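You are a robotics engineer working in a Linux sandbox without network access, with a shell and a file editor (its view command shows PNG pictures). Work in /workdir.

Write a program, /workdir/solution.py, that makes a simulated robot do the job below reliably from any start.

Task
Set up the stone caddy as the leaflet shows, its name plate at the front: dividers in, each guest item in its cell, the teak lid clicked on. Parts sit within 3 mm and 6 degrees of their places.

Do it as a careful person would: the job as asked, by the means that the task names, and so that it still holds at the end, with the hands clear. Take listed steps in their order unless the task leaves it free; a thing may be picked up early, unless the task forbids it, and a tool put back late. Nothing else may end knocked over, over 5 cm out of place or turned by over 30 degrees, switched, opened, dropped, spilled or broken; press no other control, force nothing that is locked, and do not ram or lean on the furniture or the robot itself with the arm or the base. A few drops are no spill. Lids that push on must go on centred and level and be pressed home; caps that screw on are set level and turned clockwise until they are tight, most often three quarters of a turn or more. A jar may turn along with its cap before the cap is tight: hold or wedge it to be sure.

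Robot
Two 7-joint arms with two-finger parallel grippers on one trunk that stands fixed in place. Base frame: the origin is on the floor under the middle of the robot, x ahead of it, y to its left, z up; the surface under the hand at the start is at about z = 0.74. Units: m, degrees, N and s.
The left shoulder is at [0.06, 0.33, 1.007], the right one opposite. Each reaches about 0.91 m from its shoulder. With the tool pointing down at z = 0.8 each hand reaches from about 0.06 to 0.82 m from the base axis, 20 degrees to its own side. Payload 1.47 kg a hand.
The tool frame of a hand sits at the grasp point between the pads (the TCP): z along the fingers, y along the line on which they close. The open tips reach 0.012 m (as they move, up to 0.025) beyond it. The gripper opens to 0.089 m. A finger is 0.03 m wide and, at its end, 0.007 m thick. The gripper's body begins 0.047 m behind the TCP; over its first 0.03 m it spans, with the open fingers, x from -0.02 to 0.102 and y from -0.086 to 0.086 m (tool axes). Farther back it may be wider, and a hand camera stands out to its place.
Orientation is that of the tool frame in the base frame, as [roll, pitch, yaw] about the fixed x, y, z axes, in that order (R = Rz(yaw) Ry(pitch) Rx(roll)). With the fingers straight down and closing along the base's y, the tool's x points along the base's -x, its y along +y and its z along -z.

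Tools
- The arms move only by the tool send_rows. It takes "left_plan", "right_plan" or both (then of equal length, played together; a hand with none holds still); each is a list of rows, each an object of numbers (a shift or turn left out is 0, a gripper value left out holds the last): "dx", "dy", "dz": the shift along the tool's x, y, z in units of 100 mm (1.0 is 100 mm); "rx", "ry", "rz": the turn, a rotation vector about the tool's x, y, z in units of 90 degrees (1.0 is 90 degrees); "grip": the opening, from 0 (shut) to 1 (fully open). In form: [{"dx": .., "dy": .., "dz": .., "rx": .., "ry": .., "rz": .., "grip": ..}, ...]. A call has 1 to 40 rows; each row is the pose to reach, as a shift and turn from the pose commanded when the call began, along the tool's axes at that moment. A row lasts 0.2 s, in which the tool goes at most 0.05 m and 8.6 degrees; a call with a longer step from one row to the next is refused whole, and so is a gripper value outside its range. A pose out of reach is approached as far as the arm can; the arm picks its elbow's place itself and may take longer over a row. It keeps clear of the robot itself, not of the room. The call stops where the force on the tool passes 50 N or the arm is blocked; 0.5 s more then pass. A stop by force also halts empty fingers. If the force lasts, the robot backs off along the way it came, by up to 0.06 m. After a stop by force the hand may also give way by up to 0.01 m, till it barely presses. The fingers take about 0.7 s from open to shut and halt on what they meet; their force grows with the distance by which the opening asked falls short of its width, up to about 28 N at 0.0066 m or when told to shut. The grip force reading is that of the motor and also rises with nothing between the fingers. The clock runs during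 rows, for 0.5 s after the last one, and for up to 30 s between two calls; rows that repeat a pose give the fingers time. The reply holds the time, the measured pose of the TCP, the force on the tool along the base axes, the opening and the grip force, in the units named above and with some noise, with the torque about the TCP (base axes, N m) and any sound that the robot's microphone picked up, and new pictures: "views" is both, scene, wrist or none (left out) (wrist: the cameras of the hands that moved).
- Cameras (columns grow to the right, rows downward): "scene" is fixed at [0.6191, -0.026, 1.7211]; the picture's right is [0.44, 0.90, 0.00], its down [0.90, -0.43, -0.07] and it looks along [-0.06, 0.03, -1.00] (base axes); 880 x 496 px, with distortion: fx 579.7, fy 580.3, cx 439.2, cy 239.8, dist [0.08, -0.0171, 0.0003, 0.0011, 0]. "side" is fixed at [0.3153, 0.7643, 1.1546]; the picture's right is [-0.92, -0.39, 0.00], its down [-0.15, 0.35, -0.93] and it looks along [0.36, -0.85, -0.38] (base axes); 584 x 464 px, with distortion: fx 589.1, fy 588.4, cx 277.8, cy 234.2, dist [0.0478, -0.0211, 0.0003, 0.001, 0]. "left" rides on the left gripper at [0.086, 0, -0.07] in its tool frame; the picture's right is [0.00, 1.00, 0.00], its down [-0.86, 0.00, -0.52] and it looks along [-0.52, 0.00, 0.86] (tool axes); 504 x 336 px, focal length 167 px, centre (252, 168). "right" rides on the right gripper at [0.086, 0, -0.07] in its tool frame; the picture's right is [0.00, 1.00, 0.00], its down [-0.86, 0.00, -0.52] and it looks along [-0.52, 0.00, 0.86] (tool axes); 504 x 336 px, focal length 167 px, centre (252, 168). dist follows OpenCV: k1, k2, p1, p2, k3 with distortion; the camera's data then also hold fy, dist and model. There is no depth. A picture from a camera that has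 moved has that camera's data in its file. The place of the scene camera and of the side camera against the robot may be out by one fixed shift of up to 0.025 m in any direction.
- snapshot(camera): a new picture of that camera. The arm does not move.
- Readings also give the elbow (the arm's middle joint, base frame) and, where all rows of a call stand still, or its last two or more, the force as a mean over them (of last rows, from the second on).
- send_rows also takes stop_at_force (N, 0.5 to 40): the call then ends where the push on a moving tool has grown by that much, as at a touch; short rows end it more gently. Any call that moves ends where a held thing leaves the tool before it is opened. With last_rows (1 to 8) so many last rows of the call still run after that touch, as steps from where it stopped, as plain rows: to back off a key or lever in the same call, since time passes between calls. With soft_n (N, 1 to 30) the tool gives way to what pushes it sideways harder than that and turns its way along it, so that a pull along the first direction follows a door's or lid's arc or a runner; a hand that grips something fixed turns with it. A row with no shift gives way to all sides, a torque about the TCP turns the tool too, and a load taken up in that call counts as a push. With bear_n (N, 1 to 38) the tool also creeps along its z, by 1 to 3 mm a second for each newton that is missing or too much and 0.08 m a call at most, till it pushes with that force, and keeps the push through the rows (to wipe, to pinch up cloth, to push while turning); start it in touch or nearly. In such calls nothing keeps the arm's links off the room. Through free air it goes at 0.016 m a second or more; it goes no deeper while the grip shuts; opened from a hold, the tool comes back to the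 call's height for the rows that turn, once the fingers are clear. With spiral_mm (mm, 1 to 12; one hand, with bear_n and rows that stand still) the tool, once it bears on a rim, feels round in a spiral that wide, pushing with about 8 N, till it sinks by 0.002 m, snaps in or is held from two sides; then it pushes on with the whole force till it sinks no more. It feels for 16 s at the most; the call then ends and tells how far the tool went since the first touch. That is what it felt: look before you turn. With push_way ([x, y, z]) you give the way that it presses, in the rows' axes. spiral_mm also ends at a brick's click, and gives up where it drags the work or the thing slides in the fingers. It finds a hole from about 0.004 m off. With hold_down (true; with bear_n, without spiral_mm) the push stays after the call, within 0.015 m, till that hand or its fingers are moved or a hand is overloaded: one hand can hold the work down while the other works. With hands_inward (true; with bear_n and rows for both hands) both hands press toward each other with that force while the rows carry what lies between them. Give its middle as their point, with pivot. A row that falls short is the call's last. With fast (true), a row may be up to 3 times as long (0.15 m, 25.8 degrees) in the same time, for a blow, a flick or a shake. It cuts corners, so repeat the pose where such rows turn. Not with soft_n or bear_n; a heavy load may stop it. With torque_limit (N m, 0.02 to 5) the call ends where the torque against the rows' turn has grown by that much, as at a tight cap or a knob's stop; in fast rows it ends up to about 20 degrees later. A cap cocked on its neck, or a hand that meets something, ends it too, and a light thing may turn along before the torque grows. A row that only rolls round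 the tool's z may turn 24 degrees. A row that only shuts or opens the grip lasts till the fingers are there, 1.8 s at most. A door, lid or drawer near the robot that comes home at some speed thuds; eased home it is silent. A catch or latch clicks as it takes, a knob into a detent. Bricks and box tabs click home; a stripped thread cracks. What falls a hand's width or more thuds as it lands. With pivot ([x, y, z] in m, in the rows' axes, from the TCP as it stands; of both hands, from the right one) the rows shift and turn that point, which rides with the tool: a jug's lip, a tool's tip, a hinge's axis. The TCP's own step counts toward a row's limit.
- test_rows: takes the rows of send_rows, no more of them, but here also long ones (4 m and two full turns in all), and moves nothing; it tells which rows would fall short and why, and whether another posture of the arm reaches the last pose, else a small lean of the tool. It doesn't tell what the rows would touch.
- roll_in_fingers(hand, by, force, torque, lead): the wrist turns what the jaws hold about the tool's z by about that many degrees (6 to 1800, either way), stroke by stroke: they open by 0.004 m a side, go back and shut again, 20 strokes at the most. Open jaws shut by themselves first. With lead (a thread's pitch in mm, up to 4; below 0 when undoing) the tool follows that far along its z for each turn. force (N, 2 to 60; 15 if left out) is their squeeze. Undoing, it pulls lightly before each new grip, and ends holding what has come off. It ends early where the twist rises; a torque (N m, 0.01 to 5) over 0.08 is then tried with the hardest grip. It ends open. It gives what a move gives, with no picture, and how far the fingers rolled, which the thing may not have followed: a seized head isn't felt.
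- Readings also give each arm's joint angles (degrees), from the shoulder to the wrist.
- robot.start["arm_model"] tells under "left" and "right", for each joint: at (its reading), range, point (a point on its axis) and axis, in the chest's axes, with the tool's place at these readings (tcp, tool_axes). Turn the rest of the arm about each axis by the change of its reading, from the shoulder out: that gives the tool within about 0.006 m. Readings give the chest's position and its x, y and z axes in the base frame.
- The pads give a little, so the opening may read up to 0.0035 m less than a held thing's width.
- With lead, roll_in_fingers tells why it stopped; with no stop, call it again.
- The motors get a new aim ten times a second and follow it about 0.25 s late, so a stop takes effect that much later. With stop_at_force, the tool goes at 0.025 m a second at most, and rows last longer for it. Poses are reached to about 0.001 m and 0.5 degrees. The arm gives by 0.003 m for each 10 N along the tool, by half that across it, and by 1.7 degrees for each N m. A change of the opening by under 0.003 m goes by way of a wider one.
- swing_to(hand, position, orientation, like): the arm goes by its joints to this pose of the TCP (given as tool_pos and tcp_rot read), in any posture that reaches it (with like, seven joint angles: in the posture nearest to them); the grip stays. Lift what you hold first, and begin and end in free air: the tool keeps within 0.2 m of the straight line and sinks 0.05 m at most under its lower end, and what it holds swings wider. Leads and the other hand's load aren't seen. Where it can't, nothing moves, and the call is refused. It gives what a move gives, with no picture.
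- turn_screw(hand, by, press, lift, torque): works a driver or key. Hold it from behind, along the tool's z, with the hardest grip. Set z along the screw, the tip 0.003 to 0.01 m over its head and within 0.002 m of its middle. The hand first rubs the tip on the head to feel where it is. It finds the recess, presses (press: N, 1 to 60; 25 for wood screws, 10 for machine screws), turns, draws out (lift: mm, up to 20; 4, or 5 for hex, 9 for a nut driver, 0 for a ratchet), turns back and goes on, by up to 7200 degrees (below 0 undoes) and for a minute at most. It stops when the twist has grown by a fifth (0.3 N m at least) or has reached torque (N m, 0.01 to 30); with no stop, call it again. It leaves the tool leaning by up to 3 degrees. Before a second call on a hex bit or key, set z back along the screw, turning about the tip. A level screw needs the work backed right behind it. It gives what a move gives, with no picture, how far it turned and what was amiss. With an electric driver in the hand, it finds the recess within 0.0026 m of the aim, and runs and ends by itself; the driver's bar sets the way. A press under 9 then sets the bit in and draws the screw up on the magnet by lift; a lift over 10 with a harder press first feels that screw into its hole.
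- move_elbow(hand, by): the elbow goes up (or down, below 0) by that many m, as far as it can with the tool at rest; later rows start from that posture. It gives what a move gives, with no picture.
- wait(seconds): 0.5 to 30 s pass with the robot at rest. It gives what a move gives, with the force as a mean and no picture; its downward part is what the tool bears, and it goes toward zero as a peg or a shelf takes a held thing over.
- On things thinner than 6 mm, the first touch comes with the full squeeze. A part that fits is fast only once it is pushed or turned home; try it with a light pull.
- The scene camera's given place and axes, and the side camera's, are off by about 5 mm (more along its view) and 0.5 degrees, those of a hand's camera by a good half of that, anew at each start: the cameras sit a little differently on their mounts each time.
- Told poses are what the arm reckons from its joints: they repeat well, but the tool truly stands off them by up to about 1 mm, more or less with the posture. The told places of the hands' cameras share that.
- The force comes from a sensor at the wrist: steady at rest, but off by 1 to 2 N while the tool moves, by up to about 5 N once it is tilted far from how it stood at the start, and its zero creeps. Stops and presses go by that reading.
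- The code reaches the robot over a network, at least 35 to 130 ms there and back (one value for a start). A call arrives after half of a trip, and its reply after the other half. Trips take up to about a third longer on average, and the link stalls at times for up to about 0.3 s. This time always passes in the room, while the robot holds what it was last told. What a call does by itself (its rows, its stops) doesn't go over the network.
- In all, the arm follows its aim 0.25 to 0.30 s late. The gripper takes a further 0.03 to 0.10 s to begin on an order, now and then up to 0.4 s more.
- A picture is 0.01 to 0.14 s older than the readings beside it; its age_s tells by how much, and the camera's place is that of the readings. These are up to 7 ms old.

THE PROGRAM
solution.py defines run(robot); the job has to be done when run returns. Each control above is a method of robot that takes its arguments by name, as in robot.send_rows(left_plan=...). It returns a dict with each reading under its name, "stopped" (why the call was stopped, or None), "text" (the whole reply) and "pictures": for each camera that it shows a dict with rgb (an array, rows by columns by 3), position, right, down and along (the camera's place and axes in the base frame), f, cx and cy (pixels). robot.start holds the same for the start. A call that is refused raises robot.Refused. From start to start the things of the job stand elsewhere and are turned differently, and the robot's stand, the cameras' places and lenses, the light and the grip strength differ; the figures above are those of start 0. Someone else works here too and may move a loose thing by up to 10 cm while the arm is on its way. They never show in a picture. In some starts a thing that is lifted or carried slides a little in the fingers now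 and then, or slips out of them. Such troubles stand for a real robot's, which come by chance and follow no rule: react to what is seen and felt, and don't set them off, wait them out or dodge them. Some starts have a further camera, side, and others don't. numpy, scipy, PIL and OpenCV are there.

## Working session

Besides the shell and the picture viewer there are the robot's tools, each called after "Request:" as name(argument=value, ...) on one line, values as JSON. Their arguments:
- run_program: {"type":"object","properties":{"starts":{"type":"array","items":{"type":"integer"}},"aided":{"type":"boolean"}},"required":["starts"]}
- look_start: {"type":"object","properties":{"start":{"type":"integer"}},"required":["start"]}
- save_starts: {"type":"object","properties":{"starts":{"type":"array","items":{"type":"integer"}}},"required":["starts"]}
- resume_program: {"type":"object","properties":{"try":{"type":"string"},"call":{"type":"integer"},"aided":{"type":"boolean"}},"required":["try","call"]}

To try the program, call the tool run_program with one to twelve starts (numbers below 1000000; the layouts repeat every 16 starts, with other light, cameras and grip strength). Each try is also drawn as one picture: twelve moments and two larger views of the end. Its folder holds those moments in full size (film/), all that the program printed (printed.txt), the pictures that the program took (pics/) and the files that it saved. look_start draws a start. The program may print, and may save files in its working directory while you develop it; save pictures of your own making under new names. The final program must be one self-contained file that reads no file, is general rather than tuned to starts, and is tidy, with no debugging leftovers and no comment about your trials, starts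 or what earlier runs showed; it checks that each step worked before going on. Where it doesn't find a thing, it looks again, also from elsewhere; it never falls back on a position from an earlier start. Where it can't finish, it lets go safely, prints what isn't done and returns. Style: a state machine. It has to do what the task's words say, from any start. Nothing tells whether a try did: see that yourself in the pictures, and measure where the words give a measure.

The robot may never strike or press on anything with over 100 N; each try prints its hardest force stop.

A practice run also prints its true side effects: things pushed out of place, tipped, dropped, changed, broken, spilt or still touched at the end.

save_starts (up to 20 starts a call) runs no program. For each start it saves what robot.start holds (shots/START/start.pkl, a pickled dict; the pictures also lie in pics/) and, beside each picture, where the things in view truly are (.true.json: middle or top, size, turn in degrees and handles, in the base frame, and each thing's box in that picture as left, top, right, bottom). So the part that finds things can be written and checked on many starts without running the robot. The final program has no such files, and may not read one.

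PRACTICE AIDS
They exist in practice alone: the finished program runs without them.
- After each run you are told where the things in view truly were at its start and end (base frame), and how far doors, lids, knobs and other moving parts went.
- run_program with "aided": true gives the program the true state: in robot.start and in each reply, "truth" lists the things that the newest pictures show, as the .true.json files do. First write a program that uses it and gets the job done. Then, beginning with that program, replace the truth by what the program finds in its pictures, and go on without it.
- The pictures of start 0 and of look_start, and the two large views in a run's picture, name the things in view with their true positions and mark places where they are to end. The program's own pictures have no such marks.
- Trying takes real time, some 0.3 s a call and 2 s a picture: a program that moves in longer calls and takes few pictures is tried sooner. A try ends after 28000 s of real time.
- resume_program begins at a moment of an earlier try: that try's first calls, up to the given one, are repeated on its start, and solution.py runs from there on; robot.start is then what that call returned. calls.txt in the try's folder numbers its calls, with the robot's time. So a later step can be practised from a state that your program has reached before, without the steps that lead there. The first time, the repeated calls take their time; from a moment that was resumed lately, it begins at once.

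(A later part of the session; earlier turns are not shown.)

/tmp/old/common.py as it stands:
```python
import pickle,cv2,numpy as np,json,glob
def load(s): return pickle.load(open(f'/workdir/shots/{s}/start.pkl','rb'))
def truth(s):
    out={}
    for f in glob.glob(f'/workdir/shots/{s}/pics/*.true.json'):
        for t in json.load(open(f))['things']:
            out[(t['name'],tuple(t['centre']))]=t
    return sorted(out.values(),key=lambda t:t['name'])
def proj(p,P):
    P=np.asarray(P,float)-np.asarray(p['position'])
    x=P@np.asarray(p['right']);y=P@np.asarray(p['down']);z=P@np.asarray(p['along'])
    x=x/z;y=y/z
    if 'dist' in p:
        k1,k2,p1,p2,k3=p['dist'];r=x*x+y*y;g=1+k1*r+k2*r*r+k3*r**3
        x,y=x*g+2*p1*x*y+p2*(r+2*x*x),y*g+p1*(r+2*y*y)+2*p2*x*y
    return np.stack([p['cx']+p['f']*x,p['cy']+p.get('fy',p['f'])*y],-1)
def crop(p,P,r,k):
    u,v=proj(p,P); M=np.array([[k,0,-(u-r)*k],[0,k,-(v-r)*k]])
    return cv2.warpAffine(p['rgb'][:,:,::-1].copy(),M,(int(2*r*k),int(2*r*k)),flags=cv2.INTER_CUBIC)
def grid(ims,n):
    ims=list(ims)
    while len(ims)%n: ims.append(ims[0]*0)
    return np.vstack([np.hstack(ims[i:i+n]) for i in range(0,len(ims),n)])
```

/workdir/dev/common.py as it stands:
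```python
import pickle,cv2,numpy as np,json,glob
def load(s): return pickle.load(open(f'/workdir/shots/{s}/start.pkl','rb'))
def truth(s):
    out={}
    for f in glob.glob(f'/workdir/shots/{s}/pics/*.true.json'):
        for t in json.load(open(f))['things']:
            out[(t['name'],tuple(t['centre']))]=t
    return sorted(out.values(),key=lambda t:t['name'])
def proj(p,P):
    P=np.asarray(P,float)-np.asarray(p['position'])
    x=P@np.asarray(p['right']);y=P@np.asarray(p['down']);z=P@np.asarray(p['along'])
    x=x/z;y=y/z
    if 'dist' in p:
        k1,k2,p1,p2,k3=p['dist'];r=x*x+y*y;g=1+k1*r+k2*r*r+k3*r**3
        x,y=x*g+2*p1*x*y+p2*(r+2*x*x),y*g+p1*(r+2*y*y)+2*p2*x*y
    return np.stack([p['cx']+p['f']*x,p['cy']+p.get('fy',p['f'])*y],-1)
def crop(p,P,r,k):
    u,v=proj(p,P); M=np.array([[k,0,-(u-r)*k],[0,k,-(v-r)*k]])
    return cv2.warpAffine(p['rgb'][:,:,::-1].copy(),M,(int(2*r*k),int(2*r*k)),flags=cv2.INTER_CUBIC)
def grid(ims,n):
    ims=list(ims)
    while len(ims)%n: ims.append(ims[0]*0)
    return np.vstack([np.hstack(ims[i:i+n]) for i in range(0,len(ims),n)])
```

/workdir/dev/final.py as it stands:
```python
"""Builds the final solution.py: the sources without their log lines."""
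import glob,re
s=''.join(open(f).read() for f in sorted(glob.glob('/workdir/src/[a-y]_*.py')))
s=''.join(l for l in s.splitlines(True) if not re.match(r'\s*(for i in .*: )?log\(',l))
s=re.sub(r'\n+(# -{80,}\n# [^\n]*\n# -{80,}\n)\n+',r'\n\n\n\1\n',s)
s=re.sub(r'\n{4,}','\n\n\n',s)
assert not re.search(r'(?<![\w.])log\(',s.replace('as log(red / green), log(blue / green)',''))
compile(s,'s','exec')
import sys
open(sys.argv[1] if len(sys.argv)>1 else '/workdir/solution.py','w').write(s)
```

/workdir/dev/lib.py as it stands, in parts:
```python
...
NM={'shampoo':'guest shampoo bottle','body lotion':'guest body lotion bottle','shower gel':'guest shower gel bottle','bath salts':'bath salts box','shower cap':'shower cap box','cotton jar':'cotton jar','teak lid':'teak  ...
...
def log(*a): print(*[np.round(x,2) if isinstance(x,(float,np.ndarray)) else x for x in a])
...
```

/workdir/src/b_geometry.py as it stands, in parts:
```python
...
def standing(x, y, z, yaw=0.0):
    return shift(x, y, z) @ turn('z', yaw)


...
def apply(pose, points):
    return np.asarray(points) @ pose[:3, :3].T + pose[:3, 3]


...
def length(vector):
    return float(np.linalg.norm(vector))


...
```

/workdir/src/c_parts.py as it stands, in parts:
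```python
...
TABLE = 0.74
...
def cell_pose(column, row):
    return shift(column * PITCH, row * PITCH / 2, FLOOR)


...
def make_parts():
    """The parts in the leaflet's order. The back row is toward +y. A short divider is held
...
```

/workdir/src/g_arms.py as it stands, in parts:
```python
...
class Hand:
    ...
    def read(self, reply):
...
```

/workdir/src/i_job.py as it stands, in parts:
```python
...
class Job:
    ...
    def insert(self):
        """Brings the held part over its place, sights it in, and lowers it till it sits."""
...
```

Request:
run_program(starts=[43,59,75,212,213,214,215,91], aided=true)

```text
start 43: the program ran to its end; ended at 943 s after 414 calls; force stops 0; side effects: none; picture: runs/043_start43/film.png
truly, at the start (base frame, m): stone caddy middle [0.761, 0.189, 0.76], turned 99.0 degrees; long divider middle [0.593, 0.378, 0.766], turned -61.0 degrees; short divider middle [0.632, 0.4, 0.766], turned -61.0 degrees; short divider middle [0.671, 0.422, 0.766], turned -61.0 degrees; guest shampoo bottle middle [0.582, 0.124, 0.786], turned 174.0 degrees; guest body lotion bottle middle [0.725, 0.025, 0.786], turned -52.0 degrees; guest shower gel bottle middle [0.497, -0.178, 0.786], turned -95.0 degrees; bath salts box middle [0.597, 0.264, 0.769], turned -164.0 degrees; shower cap box middle [0.458, 0.088, 0.769], turned 39.0 degrees; cotton jar middle [0.796, 0.06, 0.766], turned -97.0 degrees; teak lid middle [0.534, -0.058, 0.747], turned -76.0 degrees; divider stand middle [0.632, 0.4, 0.748], turned -61.0 degrees
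truly, at the end (base frame, m): stone caddy middle [0.68, 0.198, 0.76], turned -91.0 degrees; long divider middle [0.68, 0.199, 0.774], turned -91.0 degrees; short divider middle [0.68, 0.221, 0.774], turned -1.0 degrees; short divider middle [0.679, 0.176, 0.774], turned -1.0 degrees; guest shampoo bottle middle [0.703, 0.243, 0.8], turned -127.0 degrees; guest body lotion bottle middle [0.705, 0.198, 0.8], turned -83.0 degrees; guest shower gel bottle middle [0.701, 0.153, 0.8], turned -110.0 degrees; bath salts box middle [0.658, 0.244, 0.783], turned 179.0 degrees; shower cap box middle [0.657, 0.153, 0.783], turned 89.0 degrees; cotton jar middle [0.659, 0.199, 0.78], turned -67.0 degrees; teak lid middle [0.659, 0.199, 0.807], turned -31.0 degrees; divider stand middle [0.63, 0.399, 0.748], turned -61.0 degrees
The caddy is set up.

start 59: the program ran to its end; ended at 922 s after 405 calls; force stops 0; side effects: none; picture: runs/043_start59/film.png
truly, at the start (base frame, m): stone caddy middle [0.761, 0.19, 0.76], turned 99.0 degrees; long divider middle [0.593, 0.378, 0.766], turned -61.0 degrees; short divider middle [0.632, 0.4, 0.766], turned -61.0 degrees; short divider middle [0.671, 0.422, 0.766], turned -61.0 degrees; guest shampoo bottle middle [0.582, 0.124, 0.786], turned 174.0 degrees; guest body lotion bottle middle [0.725, 0.025, 0.786], turned -52.0 degrees; guest shower gel bottle middle [0.497, -0.178, 0.786], turned -95.0 degrees; bath salts box middle [0.597, 0.264, 0.769], turned -164.0 degrees; shower cap box middle [0.458, 0.088, 0.769], turned 39.0 degrees; cotton jar middle [0.796, 0.06, 0.766], turned -97.0 degrees; teak lid middle [0.534, -0.058, 0.747], turned -76.0 degrees
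truly, at the end (base frame, m): stone caddy middle [0.68, 0.2, 0.76], turned -91.0 degrees; long divider middle [0.68, 0.201, 0.774], turned -91.0 degrees; short divider middle [0.68, 0.223, 0.774], turned -1.0 degrees; short divider middle [0.679, 0.178, 0.774], turned -1.0 degrees; guest shampoo bottle middle [0.703, 0.245, 0.8], turned -127.0 degrees; guest body lotion bottle middle [0.704, 0.2, 0.8], turned -83.0 degrees; guest shower gel bottle middle [0.702, 0.155, 0.8], turned -111.0 degrees; bath salts box middle [0.659, 0.246, 0.783], turned 179.0 degrees; shower cap box middle [0.657, 0.155, 0.783], turned 90.0 degrees; cotton jar middle [0.659, 0.2, 0.78], turned -80.0 degrees; teak lid middle [0.659, 0.2, 0.807], turned -31.0 degrees; divider stand middle [0.631, 0.399, 0.748], turned -61.0 degrees
The caddy is set up.

start 75: the program ran to its end; ended at 915 s after 407 calls; force stops 0; side effects: none; picture: runs/043_start75/film.png
truly, at the start (base frame, m): stone caddy middle [0.761, 0.189, 0.76], turned 99.0 degrees; long divider middle [0.593, 0.378, 0.766], turned -61.0 degrees; short divider middle [0.632, 0.4, 0.766], turned -61.0 degrees; short divider middle [0.671, 0.422, 0.766], turned -61.0 degrees; guest shampoo bottle middle [0.582, 0.124, 0.786], turned 174.0 degrees; guest body lotion bottle middle [0.725, 0.025, 0.786], turned -52.0 degrees; guest shower gel bottle middle [0.497, -0.178, 0.786], turned -95.0 degrees; bath salts box middle [0.597, 0.264, 0.769], turned -164.0 degrees; shower cap box middle [0.458, 0.088, 0.769], turned 39.0 degrees; cotton jar middle [0.796, 0.06, 0.766], turned -97.0 degrees; teak lid middle [0.534, -0.058, 0.747], turned -76.0 degrees
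truly, at the end (base frame, m): stone caddy middle [0.679, 0.196, 0.76], turned -91.0 degrees; long divider middle [0.68, 0.196, 0.774], turned -91.0 degrees; short divider middle [0.68, 0.218, 0.774], turned -1.0 degrees; short divider middle [0.679, 0.173, 0.774], turned -1.0 degrees; guest shampoo bottle middle [0.702, 0.24, 0.8], turned -128.0 degrees; guest body lotion bottle middle [0.703, 0.195, 0.8], turned -84.0 degrees; guest shower gel bottle middle [0.703, 0.152, 0.8], turned -111.0 degrees; bath salts box middle [0.658, 0.241, 0.783], turned 179.0 degrees; shower cap box middle [0.656, 0.151, 0.783], turned 89.0 degrees; cotton jar middle [0.659, 0.195, 0.78], turned -67.0 degrees; teak lid middle [0.659, 0.195, 0.807], turned -29.0 degrees; divider stand middle [0.631, 0.4, 0.748], turned -61.0 degrees
The caddy is set up.

start 212: the program ran to its end; ended at 846 s after 376 calls; force stops 0; side effects: none; picture: runs/043_start212/film.png
truly, at the start (base frame, m): stone caddy middle [0.61, 0.078, 0.76], turned 105.0 degrees; long divider middle [0.632, 0.299, 0.766], turned -104.0 degrees; short divider middle [0.675, 0.288, 0.766], turned -104.0 degrees; short divider middle [0.719, 0.277, 0.766], turned -104.0 degrees; guest shampoo bottle middle [0.513, 0.271, 0.786], turned -5.0 degrees; guest body lotion bottle middle [0.676, -0.127, 0.786], turned 126.0 degrees; guest shower gel bottle middle [0.753, -0.212, 0.786], turned -16.0 degrees; bath salts box middle [0.403, 0.114, 0.769], turned -136.0 degrees; shower cap box middle [0.476, 0.045, 0.769], turned 77.0 degrees; cotton jar middle [0.731, -0.003, 0.766], turned 157.0 degrees; teak lid middle [0.468, -0.079, 0.747], turned -111.0 degrees; divider stand middle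 [0.675, 0.288, 0.748], turned -104.0 degrees
truly, at the end (base frame, m): stone caddy middle [0.579, 0.004, 0.76], turned -90.0 degrees; long divider middle [0.58, 0.005, 0.774], turned 90.0 degrees; short divider middle [0.579, 0.027, 0.774], turned -180.0 degrees; short divider middle [0.579, -0.018, 0.774], turned -180.0 degrees; guest shampoo bottle middle [0.601, 0.05, 0.8], turned 40.0 degrees; guest body lotion bottle middle [0.602, 0.004, 0.8], turned 170.0 degrees; guest shower gel bottle middle [0.601, -0.041, 0.8], turned -91.0 degrees; bath salts box middle [0.556, 0.049, 0.783], turned 90.0 degrees; shower cap box middle [0.557, -0.041, 0.783], turned -90.0 degrees; cotton jar middle [0.559, 0.006, 0.78], turned -49.0 degrees; teak lid middle [0.559, 0.006, 0.807], turned 43.0 degrees
Setback: the bath salts is not where it was
Setback: the teak lid does not sit at its place
The caddy is set up.

start 213: the program ran to its end; ended at 1023 s after 452 calls; force stops 0; side effects: none; picture: runs/043_start213/film.png
truly, at the start (base frame, m): stone caddy middle [0.625, 0.068, 0.76], turned -121.0 degrees; long divider middle [0.503, 0.28, 0.766], turned -129.0 degrees; short divider middle [0.539, 0.252, 0.766], turned -129.0 degrees; short divider middle [0.574, 0.224, 0.766], turned -129.0 degrees; guest shampoo bottle middle [0.612, -0.066, 0.786], turned 160.0 degrees; guest body lotion bottle middle [0.782, -0.049, 0.786], turned -40.0 degrees; guest shower gel bottle middle [0.46, -0.166, 0.786], turned -34.0 degrees; bath salts box middle [0.594, -0.193, 0.769], turned 130.0 degrees; shower cap box middle [0.871, -0.237, 0.769], turned -69.0 degrees; cotton jar middle [0.485, 0.099, 0.766], turned 49.0 degrees; teak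 lid middle [0.699, -0.12, 0.747], turned -115.0 degrees; divider stand middle [0.539, 0.252, 0.748], turned -129.0 degrees
truly, at the end (base frame, m): stone caddy middle [0.581, 0.004, 0.76], turned -90.0 degrees; long divider middle [0.581, 0.004, 0.774], turned 90.0 degrees; short divider middle [0.581, 0.027, 0.774], turned -180.0 degrees; short divider middle [0.582, -0.018, 0.774], turned -180.0 degrees; guest shampoo bottle middle [0.604, 0.049, 0.8], turned -165.0 degrees; guest body lotion bottle middle [0.606, 0.004, 0.8], turned 5.0 degrees; guest shower gel bottle middle [0.604, -0.041, 0.8], turned -110.0 degrees; bath salts box middle [0.56, 0.05, 0.783], turned -90.0 degrees; shower cap box middle [0.559, -0.04, 0.783], turned -90.0 degrees; cotton jar middle [0.56, 0.005, 0.78], turned -101.0 degrees; teak lid middle [0.56, 0.005, 0.807], turned 50.0 degrees; divider stand middle [0.539, 0.252, 0.748], turned -129.0 degrees
Setback: the right hand was stopped: stopped in row 8 (right hand): the held thing left the tool; the commanded pose is now the measured one
Setback: the bath salts is not where it was
Setback: the right hand was stopped: stopped in row 9 (right hand): the held thing left the tool; the commanded pose is now the measured one
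The caddy is set up.

start 214: the program ran to its end; ended at 958 s after 417 calls; force stops 0; side effects: none; picture: runs/043_start214/film.png
truly, at the start (base frame, m): stone caddy middle [0.616, 0.014, 0.76], turned -91.0 degrees; long divider middle [0.611, 0.224, 0.766], turned -85.0 degrees; short divider middle [0.656, 0.228, 0.766], turned -85.0 degrees; short divider middle [0.701, 0.232, 0.766], turned -85.0 degrees; guest shampoo bottle middle [0.518, 0.202, 0.786], turned 144.0 degrees; guest body lotion bottle middle [0.561, -0.192, 0.786], turned 78.0 degrees; guest shower gel bottle middle [0.762, -0.015, 0.786], turned -137.0 degrees; bath salts box middle [0.443, 0.038, 0.769], turned 80.0 degrees; shower cap box middle [0.557, -0.118, 0.769], turned -167.0 degrees; cotton jar middle [0.698, -0.29, 0.766], turned 173.0 degrees; teak lid middle [0.5, -0.038, 0.747], turned 136.0 degrees
truly, at the end (base frame, m): stone caddy middle [0.56, 0.023, 0.76], turned -90.0 degrees; long divider middle [0.56, 0.023, 0.774], turned -90.0 degrees; short divider middle [0.56, 0.0, 0.774], turned 0.0 degrees; short divider middle [0.56, 0.045, 0.774], turned 0.0 degrees; guest shampoo bottle middle [0.583, 0.067, 0.8], turned -162.0 degrees; guest body lotion bottle middle [0.583, 0.023, 0.8], turned 122.0 degrees; guest shower gel bottle middle [0.583, -0.022, 0.8], turned 132.0 degrees; bath salts box middle [0.539, 0.068, 0.783], turned -90.0 degrees; shower cap box middle [0.537, -0.022, 0.783], turned 0.0 degrees; cotton jar middle [0.539, 0.024, 0.78], turned -10.0 degrees; teak lid middle [0.539, 0.024, 0.807], turned -44.0 degrees
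Setback: the left hand was stopped: stopped in row 8 (left hand): the held thing left the tool; the commanded pose is now the measured one
Setback: the right hand was stopped: stopped in row 9 (right hand): the held thing left the tool; the commanded pose is now the measured one
The caddy is set up.

start 215: the program ran to its end; ended at 764 s after 344 calls; force stops 0; side effects: none; picture: runs/043_start215/film.png
truly, at the start (base frame, m): stone caddy middle [0.586, 0.118, 0.76], turned 176.0 degrees; long divider middle [0.681, 0.294, 0.766], turned -100.0 degrees; short divider middle [0.725, 0.286, 0.766], turned -100.0 degrees; short divider middle [0.769, 0.278, 0.766], turned -100.0 degrees; guest shampoo bottle middle [0.721, 0.02, 0.786], turned -97.0 degrees; guest body lotion bottle middle [0.592, -0.175, 0.786], turned -20.0 degrees; guest shower gel bottle middle [0.614, -0.028, 0.786], turned 86.0 degrees; bath salts box middle [0.538, -0.049, 0.769], turned 4.0 degrees; shower cap box middle [0.556, -0.338, 0.769], turned 86.0 degrees; cotton jar middle [0.739, -0.141, 0.766], turned -68.0 degrees; teak lid middle [0.523, -0.183, 0.747], turned -91.0 degrees; divider stand middle [0.725, 0.286, 0.748], turned -100.0 degrees
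truly, at the end (base frame, m): stone caddy middle [0.52, 0.076, 0.76], turned -91.0 degrees; long divider middle [0.52, 0.076, 0.774], turned 89.0 degrees; short divider middle [0.52, 0.099, 0.774], turned 179.0 degrees; short divider middle [0.52, 0.054, 0.774], turned 179.0 degrees; guest shampoo bottle middle [0.542, 0.122, 0.8], turned -23.0 degrees; guest body lotion bottle middle [0.544, 0.076, 0.8], turned 24.0 degrees; guest shower gel bottle middle [0.542, 0.031, 0.8], turned -6.0 degrees; bath salts box middle [0.497, 0.122, 0.783], turned 89.0 degrees; shower cap box middle [0.495, 0.032, 0.783], turned -91.0 degrees; cotton jar middle [0.498, 0.078, 0.78], turned 98.0 degrees; teak lid middle [0.498, 0.078, 0.807], turned 73.0 degrees
The caddy is set up.

start 91: the program ran to its end; ended at 927 s after 400 calls; force stops 0; side effects: none; picture: runs/043_start91/film.png
truly, at the start (base frame, m): stone caddy middle [0.761, 0.189, 0.76], turned 99.0 degrees; long divider middle [0.593, 0.378, 0.766], turned -61.0 degrees; short divider middle [0.632, 0.4, 0.766], turned -61.0 degrees; short divider middle [0.671, 0.422, 0.766], turned -61.0 degrees; guest shampoo bottle middle [0.582, 0.124, 0.786], turned 174.0 degrees; guest body lotion bottle middle [0.725, 0.025, 0.786], turned -52.0 degrees; guest shower gel bottle middle [0.497, -0.178, 0.786], turned -95.0 degrees; bath salts box middle [0.597, 0.264, 0.769], turned -164.0 degrees; shower cap box middle [0.458, 0.088, 0.769], turned 39.0 degrees; cotton jar middle [0.796, 0.06, 0.766], turned -97.0 degrees; teak lid middle [0.534, -0.058, 0.747], turned -76.0 degrees
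truly, at the end (base frame, m): stone caddy middle [0.68, 0.201, 0.76], turned -91.0 degrees; long divider middle [0.68, 0.201, 0.774], turned -90.0 degrees; short divider middle [0.68, 0.224, 0.774], turned -1.0 degrees; short divider middle [0.68, 0.179, 0.774], turned -1.0 degrees; guest shampoo bottle middle [0.703, 0.245, 0.8], turned -127.0 degrees; guest body lotion bottle middle [0.704, 0.2, 0.8], turned -83.0 degrees; guest shower gel bottle middle [0.704, 0.157, 0.8], turned -110.0 degrees; bath salts box middle [0.658, 0.246, 0.783], turned 179.0 degrees; shower cap box middle [0.657, 0.156, 0.783], turned 90.0 degrees; cotton jar middle [0.659, 0.201, 0.78], turned -80.0 degrees; teak lid middle [0.659, 0.201, 0.807], turned -31.0 degrees; divider stand middle [0.632, 0.4, 0.748], turned -61.0 degrees
The caddy is set up.
```

```bash
cd /workdir; python dev/final.py; for s in 43 59 75 91 212 213 214 215; do echo == $s; awk '/> insert teak lid/{f=1} f' runs/043_start$s/log.txt | grep -v "> \|press [0-9]\|merit" | cut -c1-150 | head -32; done
```

```text
== 43
890 #381   true-hold [0.87 -0.86 0.55] tilt 0
890 #381 hold teak lid [-0.10 -0.06 -0.13] [-0.00 0.00 -0.00] 36 53
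890 #381 track caddy [-0.10 -0.07 0.00] [0.00 -0.00 0.04] 60 77
890 #381 wide 0.77 [-0.11 -0.10]
890 #381 track cotton jar [0.30 -0.14 -0.00] [0.00 0.00 -0.00] 33 44
890 #381 INJECTED lid offset [-0.05 2.60 0.00] in tool [-0.09 -2.60 -0.00]
902 #387 lower teak lid at [0.07 0.42 -7.56] [0.00 0.00 -0.11]
903 #388    push [0.47 0.31 -7.46] [0.48 0.07 -1.76] [0.04 0.05 0.02]
906 #390 lower teak lid at [1.97 0.40 -7.46] [0.00 0.00 -0.11]
907 #391    push [1.97 0.30 -7.46] [-0.69 -0.24 -2.37] [0.08 0.04 -0.02]
910 #393 lower teak lid at [-1.52 1.24 -5.26] [-0.10 0.30 -0.11]
911 #394    push [-1.71 1.34 -5.16] [0.79 0.44 -1.47] [-0.03 0.06 0.01]
914 #396 lower teak lid at [1.55 -1.20 -6.46] [0.10 -0.10 -0.11]
916 #397    push [1.06 -0.49 -4.36] [-0.11 0.83 -1.03] [-0.00 -0.01 0.00]
920 #399 lower teak lid at [0.09 1.92 -1.06] [0.20 -0.10 -0.11]
925 #403 track teak lid [-0.67 -1.75 0.13] [-0.15 -0.08 0.00] 51 62
925 #403 track teak lid [-0.74 -1.74 0.00] [-0.00 -0.00 -0.00] 50 62
934 #409   ! send_rows None {'heard': 'snap'}
943 #414 cpu 73.10
== 59
885 #381   true-hold [0.31 -0.33 0.21] tilt 0
885 #381 hold teak lid [-0.04 -0.03 -0.28] [0.00 -0.00 -0.00] 47 54
885 #381 track caddy [-0.23 -0.03 -0.00] [0.00 -0.00 0.12] 74 75
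885 #381 track cotton jar [0.18 0.07 -0.00] [0.00 0.00 0.00] 38 44
885 #381 INJECTED lid offset [2.10 1.53 0.00] in tool [2.07 -1.57 -0.00]
891 #384 lower teak lid at [-0.12 0.42 -6.21] [0.10 -0.10 0.10]
892 #385    push [-0.12 0.52 -6.01] [-0.56 0.18 -1.66] [0.00 0.00 0.01]
894 #387 lower teak lid at [1.98 0.50 -6.21] [0.20 -0.10 0.10]
896 #388    push [2.18 0.60 -5.91] [-0.05 -0.06 -1.55] [-0.03 0.02 -0.01]
899 #390 lower teak lid at [-1.51 1.44 -1.41] [0.20 0.00 0.10]
904 #394 track teak lid [-0.49 -0.57 2.76] [-1.71 -2.30 0.00] 56 70
904 #394 track teak lid [-2.24 -0.34 0.00] [0.00 -0.00 -0.00] 50 61
913 #400   ! send_rows None {'heard': 'snap'}
922 #405 cpu 75.92
== 75
876 #383   true-hold [-0.58 -0.20 0.02] tilt 0
876 #383 hold teak lid [-0.11 0.07 -0.75] [-0.01 -0.00 -0.00] 41 56
876 #383 track caddy [-0.07 -0.12 -0.00] [-0.00 0.00 0.07] 53 73
876 #383 wide 0.79 [-0.15 -0.29]
876 #383 track cotton jar [0.26 0.21 -0.00] [-0.00 0.00 0.00] 46 52
876 #383 INJECTED lid offset [-2.60 0.05 0.00] in tool [-2.60 0.02 -0.01]
888 #389 lower teak lid at [0.77 -0.13 -6.23] [-0.00 -0.10 -0.35]
889 #390    push [0.27 -0.13 -6.03] [0.41 0.07 -1.46] [0.02 -0.01 0.00]
893 #392 lower teak lid at [2.67 0.03 -0.83] [-0.00 -0.10 -0.25]
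897 #396 track teak lid [0.07 0.45 -3.01] [-0.35 0.85 0.00] 53 54
897 #396 track teak lid [1.66 0.48 -0.00] [0.00 -0.00 0.00] 51 59
906 #402   ! send_rows None {'heard': 'snap'}
915 #407 cpu 71.39
== 91
883 #372   true-hold [0.15 -0.97 -0.77] tilt 0
883 #372 hold teak lid [-0.12 0.09 -0.08] [-0.00 -0.00 0.00] 39 53
883 #372 track caddy [0.32 -0.08 -0.00] [0.00 0.00 0.05] 70 77
883 #372 track cotton jar [0.30 0.06 -0.00] [0.00 0.00 -0.00] 46 55
883 #372 INJECTED lid offset [-2.13 -1.49 0.00] in tool [-2.12 1.51 0.00]
891 #376 lower teak lid at [0.29 0.25 -6.33] [-0.10 -0.00 0.10]
892 #377    push [0.29 0.15 -6.23] [-0.61 -0.50 -1.86] [-0.05 0.01 0.02]
895 #379 lower teak lid at [2.39 0.34 -6.73] [0.00 0.00 0.10]
896 #380    push [2.39 0.34 -6.53] [-0.60 -0.54 -2.36] [-0.08 -0.01 0.03]
899 #382 lower teak lid at [-1.71 0.56 -7.43] [0.00 0.00 0.10]
900 #383    push [-1.51 0.56 -7.23] [-0.39 -0.57 -1.54] [-0.04 0.00 0.02]
904 #385 lower teak lid at [1.58 -1.26 -0.73] [0.00 0.00 0.10]
908 #389 track teak lid [-0.05 0.92 -1.16] [-1.79 -0.71 -0.00] 51 61
908 #389 track teak lid [0.34 1.24 -0.00] [-0.00 -0.00 -0.00] 54 62
918 #395   ! send_rows None {'heard': 'snap'}
927 #400 cpu 70.54
== 212
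770 #336   true-hold [0.54 0.17 -0.38] tilt 0
770 #336 hold teak lid [0.05 0.06 0.04] [0.01 -0.00 0.00] 46 53
770 #336 track caddy [-0.61 -0.28 -0.00] [0.00 -0.00 -0.26] 167 167
770 #336 track cotton jar [0.09 0.14 0.00] [0.00 0.00 -0.00] 52 86
770 #336 INJECTED lid offset [-2.27 1.26 0.00] in tool [2.28 1.26 -0.00]
774 #338 lower teak lid at [-0.40 -0.27 -5.88] [0.20 0.10 0.01]
775 #339    push [-0.10 -0.27 -5.48] [-0.09 -0.46 -1.80] [0.02 -0.01 0.00]
778 #341 lower teak lid at [1.40 0.03 -6.28] [0.20 0.10 0.01]
779 #342    push [1.20 0.03 -6.18] [0.29 -0.38 -1.81] [-0.03 -0.01 -0.01]
782 #344 lower teak lid at [-1.69 0.74 -6.98] [0.20 0.10 0.01]
783 #345    push [-1.79 0.94 -6.98] [0.45 -0.30 -2.11] [-0.03 0.00 -0.02]
786 #347 lower teak lid at [0.89 -1.67 -3.58] [0.20 0.10 0.01]
787 #348    push [0.69 -1.57 -3.28] [0.07 -0.15 -1.91] [0.02 -0.01 -0.01]
790 #350 lower teak lid at [-0.59 1.04 -2.18] [0.20 0.10 0.01]
791 #351    push [-0.29 1.53 -1.98] [-0.19 -0.95 -1.93] [0.08 0.02 0.00]
796 #355 track teak lid [0.07 0.59 4.53] [-2.08 -2.42 -0.00] 61 87
796 #355   EXC Setback('the teak lid does not sit at its place')
804 #358   TRUE missing teak lid [([0.558, 0.007, 0.808], 43.0, 0)]
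804 #358 spot 0.46 [554.00 6.00] [555.03 7.83 809.48]
827 #365 track teak lid [4.62 1.57 1.06] [-1.70 -1.59 -0.00] 186 206
827 #365 track teak lid [4.41 1.51 0.00] [-0.00 0.00 -0.00] 173 193
837 #371   ! send_rows None {'heard': 'snap'}
846 #376 cpu 51.10
== 213
974 #421   true-hold [-0.63 -0.60 0.29] tilt 0
974 #421 hold teak lid [0.01 0.07 -0.36] [-0.00 -0.00 0.00] 47 53
974 #421 track caddy [-1.23 -0.38 -0.00] [-0.00 -0.00 -0.20] 165 168
974 #421 track cotton jar [0.01 0.15 -0.00] [0.00 0.00 -0.00] 50 88
974 #421 INJECTED lid offset [1.99 1.67 0.00] in tool [-1.99 1.67 0.00]
984 #426 lower teak lid at [-0.75 0.33 -6.79] [0.10 -0.10 -0.20]
985 #427    push [-0.75 0.43 -6.69] [-0.12 -0.05 -2.23] [0.05 0.08 -0.00]
988 #429 lower teak lid at [1.56 0.14 -6.39] [0.10 -0.10 -0.10]
989 #430    push [1.56 -0.06 -6.09] [-0.04 -0.44 -1.61] [0.06 0.01 -0.00]
991 #432 lower teak lid at [-2.15 0.63 -6.59] [0.10 -0.10 -0.20]
992 #433    push [-2.15 0.73 -6.49] [0.32 -0.21 -1.96] [0.01 0.01 0.01]
995 #435 lower teak lid at [0.66 -1.46 -5.19] [0.10 -0.10 -0.20]
996 #436    push [0.96 -1.66 -4.29] [-0.02 0.04 -0.03] [0.00 -0.01 0.00]
998 #437 lower teak lid at [0.96 -1.46 -1.29] [0.10 -0.10 -0.20]
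1002 #441 track teak lid [-0.50 -1.15 -0.49] [-0.22 -2.35 0.00] 65 65
1002 #441 track teak lid [-1.08 -1.16 -0.00] [0.00 -0.00 -0.00] 64 66
1012 #447   ! send_rows None {'heard': 'snap'}
1023 #452 cpu 77.38
== 214
906 #384   true-hold [-0.73 -0.13 0.45] tilt 0
906 #384 hold teak lid [-0.05 0.05 -0.41] [0.01 -0.00 -0.00] 45 54
906 #384 track caddy [-0.01 0.02 -0.00] [-0.00 -0.00 0.07] 163 168
906 #384 track cotton jar [-0.34 0.07 -0.00] [0.00 -0.00 -0.00] 56 86
906 #384 INJECTED lid offset [0.85 -2.46 0.00] in tool [-0.87 -2.45 -0.01]
914 #388 lower teak lid at [0.02 0.23 -6.55] [-0.20 0.00 -0.08]
915 #389    push [-0.08 0.33 -6.35] [0.21 -0.14 -1.97] [-0.01 0.01 0.00]
918 #391 lower teak lid at [1.72 0.12 -6.35] [-0.20 0.10 -0.07]
919 #392    push [1.82 0.12 -5.85] [-0.05 0.20 -1.60] [-0.03 -0.02 -0.00]
922 #394 lower teak lid at [-1.07 1.14 -6.05] [-0.10 0.10 -0.07]
923 #395    push [-1.58 0.85 -5.85] [0.25 -0.02 -1.68] [-0.00 -0.01 -0.01]
925 #397 lower teak lid at [1.50 -1.68 -6.75] [-0.20 0.00 -0.08]
927 #398    push [1.40 -1.58 -6.55] [0.33 0.02 -2.06] [0.03 -0.00 0.01]
930 #400 lower teak lid at [0.13 2.13 -3.65] [-0.20 0.10 -0.07]
931 #401    push [-0.27 1.64 -3.05] [0.10 0.09 0.06] [0.02 -0.02 -0.00]
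933 #402 lower teak lid at [-0.67 1.94 -1.25] [-0.20 0.00 -0.08]
937 #406 track teak lid [-0.24 2.49 0.09] [-1.10 -1.78 0.00] 66 70
937 #406 track teak lid [-0.36 2.44 0.00] [-0.00 -0.00 -0.00] 63 73
947 #412   ! send_rows None {'heard': 'snap'}
958 #417 cpu 80.62
== 215
723 #319   true-hold [0.28 0.29 0.74] tilt 0
723 #319 hold teak lid [0.06 -0.03 -0.04] [0.00 -0.00 -0.00] 52 54
723 #319 track caddy [0.06 -0.17 -0.00] [-0.00 -0.00 -0.00] 117 129
723 #319 track cotton jar [-0.23 0.01 -0.00] [-0.00 -0.00 0.00] 46 67
723 #319 INJECTED lid offset [-2.23 -1.34 0.00] in tool [2.20 -1.38 -0.00]
731 #323 lower teak lid at [-0.21 -0.09 -6.04] [0.00 -0.20 0.18]
733 #324    push [-0.40 0.12 -5.64] [-0.42 0.62 -1.60] [-0.00 -0.05 -0.01]
735 #326 lower teak lid at [1.90 0.37 -6.64] [0.00 -0.10 0.18]
736 #327    push [2.29 -0.04 -6.54] [-0.18 0.35 -1.79] [0.05 0.01 -0.01]
740 #329 lower teak lid at [-1.39 0.94 -1.04] [0.00 -0.10 0.18]
744 #333 track teak lid [0.69 1.24 2.88] [-0.59 -0.87 0.00] 81 88
744 #333 track teak lid [1.90 1.21 0.00] [-0.00 -0.00 0.00] 62 66
753 #339   ! send_rows None {'heard': 'snap'}
764 #344 cpu 44.65
```

```bash
cd /workdir; cat > dev/t16.py <<'E'
import sys,os,re; sys.path.insert(0,'/workdir/dev'); os.chdir('/workdir/dev')
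exec(open('/workdir/dev/lib.py').read())
np.set_printoptions(suppress=True,linewidth=170,precision=1)
rows=collections.defaultdict(list); cam=collections.defaultdict(list)
for run in sorted(sum((glob.glob('/workdir/runs/%s_start*'%a) for a in sys.argv[1:]),[])):
    fs=sorted(glob.glob(run+'/views/[0-9]*.pkl'),key=lambda f:int(os.path.basename(f)[:-4]))
    T=pickle.load(open(fs[-1],'rb'))['truth']
    if not T: continue
    c=[t for t in T if t['name']=='stone caddy'][0]; C=standing(*c['centre'][:2],TABLE,c['yaw'])
    L=open(run+'/log.txt').read()
    for p in make_parts():
        ts=[t for t in T if t['name']==NM[p.name]]
        if not ts: continue
        home=apply(C@(p.home if p.name!='teak lid' else cell_pose(0,-1)),(0,0,0))
        t=min(ts,key=lambda t:length((np.array(t['centre'])-home)[:2]))
        rows[p.name].append((np.array(t['centre'])-home)[:2]*1000)
        m=re.findall(r'track %s \[(\S+) (\S+) (\S+)\]'%p.name,L)
        if p.name=='cotton jar': m=m[:2]
        cam[p.name].append([float(x) for x in m[-1][:2]] if m else [0,0])
for n,r in rows.items():
    r=np.array(r); k=np.array(cam[n]); print('%-21s'%n,len(r),'true mean',r.mean(0),'sd',r.std(0),'max %.1f'%np.linalg.norm(r,axis=1).max(),'| cam mean',k.mean(0),'sd',k.std(0),'max %.1f'%np.linalg.norm(k,axis=1).max())
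for n in ('shampoo','body lotion','shower gel','cotton jar'): print(n,np.c_[np.array(rows[n]),np.array(cam[n])].T)
E
python dev/t16.py 032 033 034 043
```

```text
long divider          27 true mean [-8.3 23.7] sd [28.5 67. ] max 243.6 | cam mean [0.2 0.1] sd [0.2 0.2] max 0.9
first short divider   27 true mean [-2.1 23. ] sd [20.3 65.4] max 238.1 | cam mean [-0.1  0. ] sd [0.1 0.3] max 0.6
second short divider  27 true mean [-1.9 25.3] sd [20.4 71.5] max 267.8 | cam mean [-0.1 -0.1] sd [0.2 0.3] max 0.7
shampoo               27 true mean [  0.6 -23.2] sd [61.9 70.5] max 331.4 | cam mean [ 0.2 -0.3] sd [0.6 0.6] max 1.8
body lotion           27 true mean [-12.9 -25.5] sd [40.9 65.9] max 277.9 | cam mean [ 0.5 -0.1] sd [0.9 0.5] max 2.9
shower gel            27 true mean [-16.5 -37.2] sd [ 81.1 132.9] max 465.2 | cam mean [-0.1  0.1] sd [0.9 0.7] max 2.8
bath salts            27 true mean [ 18.9 -34.1] sd [83.7 90.4] max 404.7 | cam mean [ 0.1 -0. ] sd [0.5 0.5] max 1.6
shower cap            27 true mean [-11.4 -32.2] sd [ 54.9 101.8] max 430.9 | cam mean [ 0.1 -0.2] sd [0.5 0.6] max 1.9
cotton jar            27 true mean [  5.8 -18.7] sd [ 64.  102.9] max 418.6 | cam mean [ 0.3 -0. ] sd [0.5 0.5] max 1.4
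teak lid              27 true mean [ -8.8 -39.3] sd [63.4 84.5] max 315.5 | cam mean [0.2 0.2] sd [1.1 0.8] max 4.7
shampoo [[-152.2  213.5 -156.1    1.3  102.3    1.5   -0.1    0.5   -0.3    0.5    1.3    1.5    1.5    0.3    0.5    0.3    0.5   -0.5    0.5   -0.5    0.5    0.5   -1.3
    -0.3   -0.3   -0.3   -0.3]
 [ -66.8 -253.5 -282.1   -1.4  -21.4   -0.    -0.2   -2.     0.4    1.    -1.4   -1.    -1.     0.6    0.    -0.4    0.     2.     0.     1.     0.    -1.     1.4
     0.4    0.4   -0.6   -0.6]
 [   0.     0.     0.     0.3    0.3    0.8    0.8    0.9    0.5   -0.     0.7    1.4    0.7    0.1   -0.8    0.1    0.6   -0.7    1.4   -0.3   -0.1    0.2   -1.4
    -0.5    0.1    0.1    0.3]
 [   0.     0.     0.    -0.8    0.1   -0.9   -0.    -1.6   -0.     0.    -0.9   -0.9   -0.8    0.7   -0.3   -0.5   -0.1    1.3   -0.8    0.1   -0.2   -0.2    0.7
    -0.1   -0.8   -0.3   -0.6]]
body lotion [[-200.2  -73.7  -38.5    0.5  -52.5    1.5    0.5   -0.5    0.5   -1.5   -0.5    1.5   -0.5    1.5    0.5   -0.5    0.5   -0.5    1.5    0.5    2.5    0.5    1.5
     2.5    1.5    1.5    1.5]
 [-170.5 -132.1 -275.2   -0.4 -112.4    0.    -0.2   -0.     0.4    0.    -0.4    1.     1.     0.6    0.     0.6    0.    -0.    -1.    -0.    -0.     0.     0.4
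     0.4    0.4   -0.6   -0.6]
 [   0.     0.     0.     0.3    0.     1.1    0.6   -0.8    0.8   -0.5   -0.2    0.7   -0.8    1.5    0.    -0.2    0.1   -0.5    2.5   -0.5    2.1    0.2    1.7
     2.1    1.7    0.7    1.2]
 [   0.     0.     0.     0.8    0.    -0.3   -0.6   -0.3    0.6    0.2   -0.7   -0.3    0.4    0.3   -0.1   -0.1   -0.    -0.4   -1.5   -0.    -0.8   -0.5   -0.5
     0.9    0.4    0.3   -0.4]]
shower gel [[  -1.1   37.1 -297.8   -1.3  101.7   -0.5 -290.9   -0.5    1.3    0.5   -0.3    0.5    0.5   -0.3    0.5    0.7   -0.5   -0.5    0.5   -0.5    0.5    0.5    0.3
    -0.7    0.3    2.3    2.3]
 [-265.2 -463.7 -132.2   -2.4 -390.4    1.   243.8   -1.     0.4    0.    -0.4    1.     0.    -1.4    0.     1.6    0.    -1.     1.    -0.    -0.     0.     0.4
     0.4    0.4    1.4    1.4]
 [   0.     0.     0.    -1.9    0.    -1.1    0.    -0.9    1.     0.4   -0.6   -0.2    0.3   -0.3    1.1    0.5   -1.    -1.6    0.6   -0.7   -0.7    0.2    0.8
    -0.5   -0.4    1.9    1.3]
 [   0.     0.     0.    -2.     0.     0.6    0.    -0.5    0.2   -0.1    0.5    0.8    0.4   -0.3    0.     0.8   -0.1   -1.8    0.6   -0.4   -0.4    0.8    0.4
     0.1   -0.4    1.6    1.1]]
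cotton jar [[ -15.8  -32.3  -98.5    2.5  -34.5  -13.5  314.5    2.5    2.5    1.5    1.5    1.5    1.5    1.5    1.5    1.5    1.5    2.5    0.5    2.5    1.5    1.5    0.5
     1.5    1.5    2.5    1.5]
 [-144.5  140.1 -406.8   -1.6  151.4    4.  -257.8    0.    -0.4    0.     0.4    1.     1.    -0.6    0.     1.4    2.     1.     0.     2.     1.     1.     1.6
     0.6   -0.4   -1.4   -0.4]
 [   0.     0.     0.     0.2    0.     0.     0.     0.5   -0.3    0.6    1.4    0.3    0.5    0.7    0.6    1.     0.4    1.2   -0.1    0.2    0.1    0.8    0.5
    -0.6   -0.5   -0.3    0.1]
 [   0.     0.     0.     0.7    0.    -0.2    0.    -0.4   -0.2   -0.5   -0.2   -0.7   -0.2    0.8   -0.6   -0.3    1.1    0.4   -0.7    0.2    0.3    0.3    0.9
    -0.1   -0.8   -0.6   -0.1]]
```

```bash
cd /workdir; cat > dev/t17.py <<'E'
import sys,os,re; sys.path.insert(0,'/workdir/dev'); os.chdir('/workdir/dev')
exec(open('/workdir/dev/lib.py').read())
np.set_printoptions(suppress=True,linewidth=170,precision=1)
rows=[]
for run in sorted(sum((glob.glob('/workdir/runs/%s_start*'%a) for a in sys.argv[1:]),[])):
    L=open(run+'/log.txt').read()
    if 'finish' not in L: continue
    a=re.findall(r'#(\d+) track cotton jar',L); b=re.findall(r'#(\d+) track teak lid',L)
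    fs=sorted(glob.glob(run+'/views/[0-9]*.pkl'),key=lambda f:int(os.path.basename(f)[:-4]))
    out=[]
    for f in (run+'/views/%03d.pkl'%int(a[0]),run+'/views/%03d.pkl'%int(b[-1]),fs[-1]):
        d=pickle.load(open(f,'rb')); T={t['name']:t for t in d['truth']}
        c=T['stone caddy']; C=standing(*c['centre'][:2],TABLE,c['yaw'])
        j=T.get('cotton jar') or T['teak lid']
        out+=list((np.array(j['centre'])-apply(C@cell_pose(0,-1),(0,0,0)))[:2]*1000)
    P=d['state']['things']
    out+=list((np.array(c['centre'])-P['caddy'][0][:3,3])[:2]*1000)+list((np.array(j['centre'])-P['teak lid'][0][:3,3])[:2]*1000)
    hand=re.findall(r'> press teak lid (\w+)',L)[-1]
    pr=re.findall(r'press \d+ \[(\S+) (\S+) (\S+)\] \[(\S+) (\S+) (\S+)\]',L)[-1]
    print(run[14:],hand,np.array(out),pr,T.get('long divider',{}).get('centre'),c['centre'])
    rows.append(out)
print(np.mean(rows,0),np.std(rows,0))
print(j)
E
python dev/t17.py 034 043
```

```text
Traceback (most recent call last):
  File "/workdir/dev/t17.py", line 19, in <module>
    pr=re.findall(r'press \d+ \[(\S+) (\S+) (\S+)\] \[(\S+) (\S+) (\S+)\]',L)[-1]
       ~~~~~~~~~~~~~~~~~~~~~~~~~~~~~~~~~~~~~~~~~~~~~~~~~~~~~~~~~~~~~~~~~~~~~~^^^^
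IndexError: list index out of range
```

```bash
cd /workdir; sed -i "s/^    pr=re.findall(\(.*\))\[-1\]/    pr=re.findall(\1)[-1:]/" dev/t17.py; python dev/t17.py 034 043
```

```text
034_start26 right [ 0.5 -1.   0.5 -1.   2.5  0.  -0.3  0.5  1.3  0.9] [] [0.563, 0.002, 0.774] [0.563, 0.002, 0.76]
034_start27 left [ 0.5  0.6  0.5  0.6  2.5 -0.4 -0.6 -0.5  2.7 -0.8] [] [0.68, 0.198, 0.774] [0.68, 0.198, 0.76]
034_start28 left [0.5 1.  0.5 0.  1.5 0.  0.4 0.3 1.4 0.2] [] [0.54, 0.061, 0.774] [0.54, 0.061, 0.76]
034_start29 right [ 0.5 -0.6  0.5 -0.6  1.5  0.4 -0.4  1.2 -0.1  2.2] [] [0.52, 0.079, 0.774] [0.52, 0.079, 0.76]
034_start30 right [ 0.5  0.   0.5  0.   1.5  1.  -0.5 -0.   0.2  1.1] [] [0.559, 0.016, 0.774] [0.559, 0.016, 0.76]
034_start31 right [ 0.5  0.   0.5  0.   1.5  1.  -0.3  0.3  0.3  0.4] [] [0.562, 0.022, 0.774] [0.562, 0.022, 0.76]
034_start32 left [-0.5  0.4 -0.5  0.4  1.5 -0.6 -0.   0.3  1.3 -1.6] [] [0.521, 0.082, 0.774] [0.521, 0.082, 0.76]
034_start33 right [ 0.5  0.   0.5  0.   1.5  0.  -0.2  0.1  1.   0.6] [] [0.561, -0.017, 0.774] [0.561, -0.017, 0.76]
034_start34 right [ 0.5  0.4  0.5  0.4  1.5  1.4 -0.3 -0.5  0.2  0.7] [] [0.54, 0.041, 0.774] [0.54, 0.04, 0.76]
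034_start35 right [-0.5  0.  -0.5  0.   1.5  2.   0.2  0.4  1.9  1.1] [] [0.54, -0.056, 0.774] [0.54, -0.056, 0.76]
034_start36 right [ 1.5  0.   1.5  0.   2.5  1.  -1.8  0.6  0.1  1.4] [] [0.579, 0.002, 0.774] [0.579, 0.002, 0.76]
034_start37 right [-1.5  0.  -0.5  0.   0.5  0.   0.7 -0.2  1.5 -0. ] [] [0.582, 0.007, 0.774] [0.582, 0.007, 0.76]
043_start212 left [ 0.5  1.   1.5  3.   2.5  2.  -0.2 -0.7 -0.2 -1.9] [('-0.28', '-1.18', '-1.26', '-0.90', '1.30', '12.90')] [0.58, 0.005, 0.774] [0.579, 0.004, 0.76]
043_start213 right [ 0.5  1.   0.5  1.   1.5  1.   0.3 -0.8  0.8 -0.7] [('0.99', '0.49', '-0.96', '-1.40', '-0.90', '12.70')] [0.581, 0.004, 0.774] [0.581, 0.004, 0.76]
043_start214 right [0.5 0.  0.5 0.  1.5 1.  0.  0.3 0.5 0.8] [('0.23', '0.20', '-1.16', '-0.10', '-1.20', '13.50')] [0.56, 0.023, 0.774] [0.56, 0.023, 0.76]
043_start215 right [ 0.5  1.6 -0.5  0.6  0.5  1.6  0.   0.1  0.6  0.8] [('-0.13', '0.49', '-0.86', '-1.70', '-0.50', '12.40')] [0.52, 0.076, 0.774] [0.52, 0.076, 0.76]
043_start43 left [ 0.5 -0.4  1.5  0.6  1.5  0.6  0.2  0.3  2.7  0.4] [('0.32', '-0.07', '-0.86', '-1.40', '-0.10', '12.10')] [0.68, 0.199, 0.774] [0.68, 0.198, 0.76]
043_start59 left [ 0.5 -0.4  0.5 -0.4  1.5 -0.4 -0.4 -0.8  1.6 -1.5] [('0.39', '-0.87', '-0.96', '-2.00', '0.70', '12.70')] [0.68, 0.201, 0.774] [0.68, 0.2, 0.76]
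043_start75 left [ 1.5 -0.4  1.5 -1.4  2.5 -1.4 -1.2  0.7  2.2 -0.8] [('0.52', '-0.68', '-0.76', '-1.90', '-0.50', '12.90')] [0.68, 0.196, 0.774] [0.679, 0.196, 0.76]
043_start91 left [ 1.5 -0.4  1.5 -0.4  1.5 -0.4 -0.7  1.2  2.1  1.4] [('0.44', '-0.49', '-0.86', '-1.50', '0.60', '12.50')] [0.68, 0.201, 0.774] [0.68, 0.201, 0.76]
[ 0.4  0.1  0.5  0.1  1.6  0.5 -0.3  0.2  1.1  0.2] [0.7 0.6 0.7 0.9 0.6 0.9 0.5 0.6 0.9 1.1]
{'name': 'cotton jar', 'centre': [0.659, 0.201, 0.78], 'size': [0.036, 0.036, 0.053], 'yaw': -80.0, 'tilt': 0, 'foot_top_z': [0.754, 0.807]}
```

```bash
cd /workdir; cat dev/e_snap.py; grep "press [0-9]" runs/043_start215/log.txt runs/043_start59/log.txt | cut -d: -f2
```

```text
def run(robot):
    hand = Hand(robot, 'right', -1)
    def tell(w):
        T = [(t['centre'], t['tilt']) for t in (hand.reply.get('truth') or []) if t['name'] in ('teak lid', 'cotton jar')]
        print(w, np.round(hand.pose[:3, 3] * 1000, 1), hand.load[0], hand.sounds, T); hand.sounds = ''
    top = shift(0, 0, -0.012) @ hand.pose
    hand.follow([shift(z=0.012) @ top])
    hand.feel(shift(z=-0.004) @ top, 2.5, 0.0015); tell('touch')
    touch = hand.pose
    for step in range(9):
        drift = (hand.pose - touch)[:3, 3]
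        hand.send([shift(*-drift[:2], -0.002) @ hand.aim] * 2); tell('press %d' % step)
    hand.follow([shift(z=0.02) @ top], 0.01); tell('up')
750 #336 press 0 [-0.23 0.39 0.44] [-0.80 -0.40 3.50]
751 #337 press 1 [-0.03 0.59 0.34] [-1.10 -0.50 6.00]
752 #338 press 2 [0.07 0.59 0.24] [-1.30 -0.30 8.10]
753 #339 press 3 [-0.13 0.39 -0.76] [-1.60 -0.10 10.00]
754 #340 press 4 [-0.13 0.49 -0.86] [-1.70 -0.50 12.40]
910 #397 press 0 [0.49 -0.67 0.44] [-0.30 -0.20 3.20]
911 #398 press 1 [1.09 -1.17 0.24] [-1.80 0.30 6.10]
912 #399 press 2 [0.79 -0.87 0.04] [-0.50 0.30 8.30]
913 #400 press 3 [0.29 -0.87 -0.96] [-1.50 0.50 10.20]
914 #401 press 4 [0.39 -0.87 -0.96] [-2.00 0.70 12.70]
```

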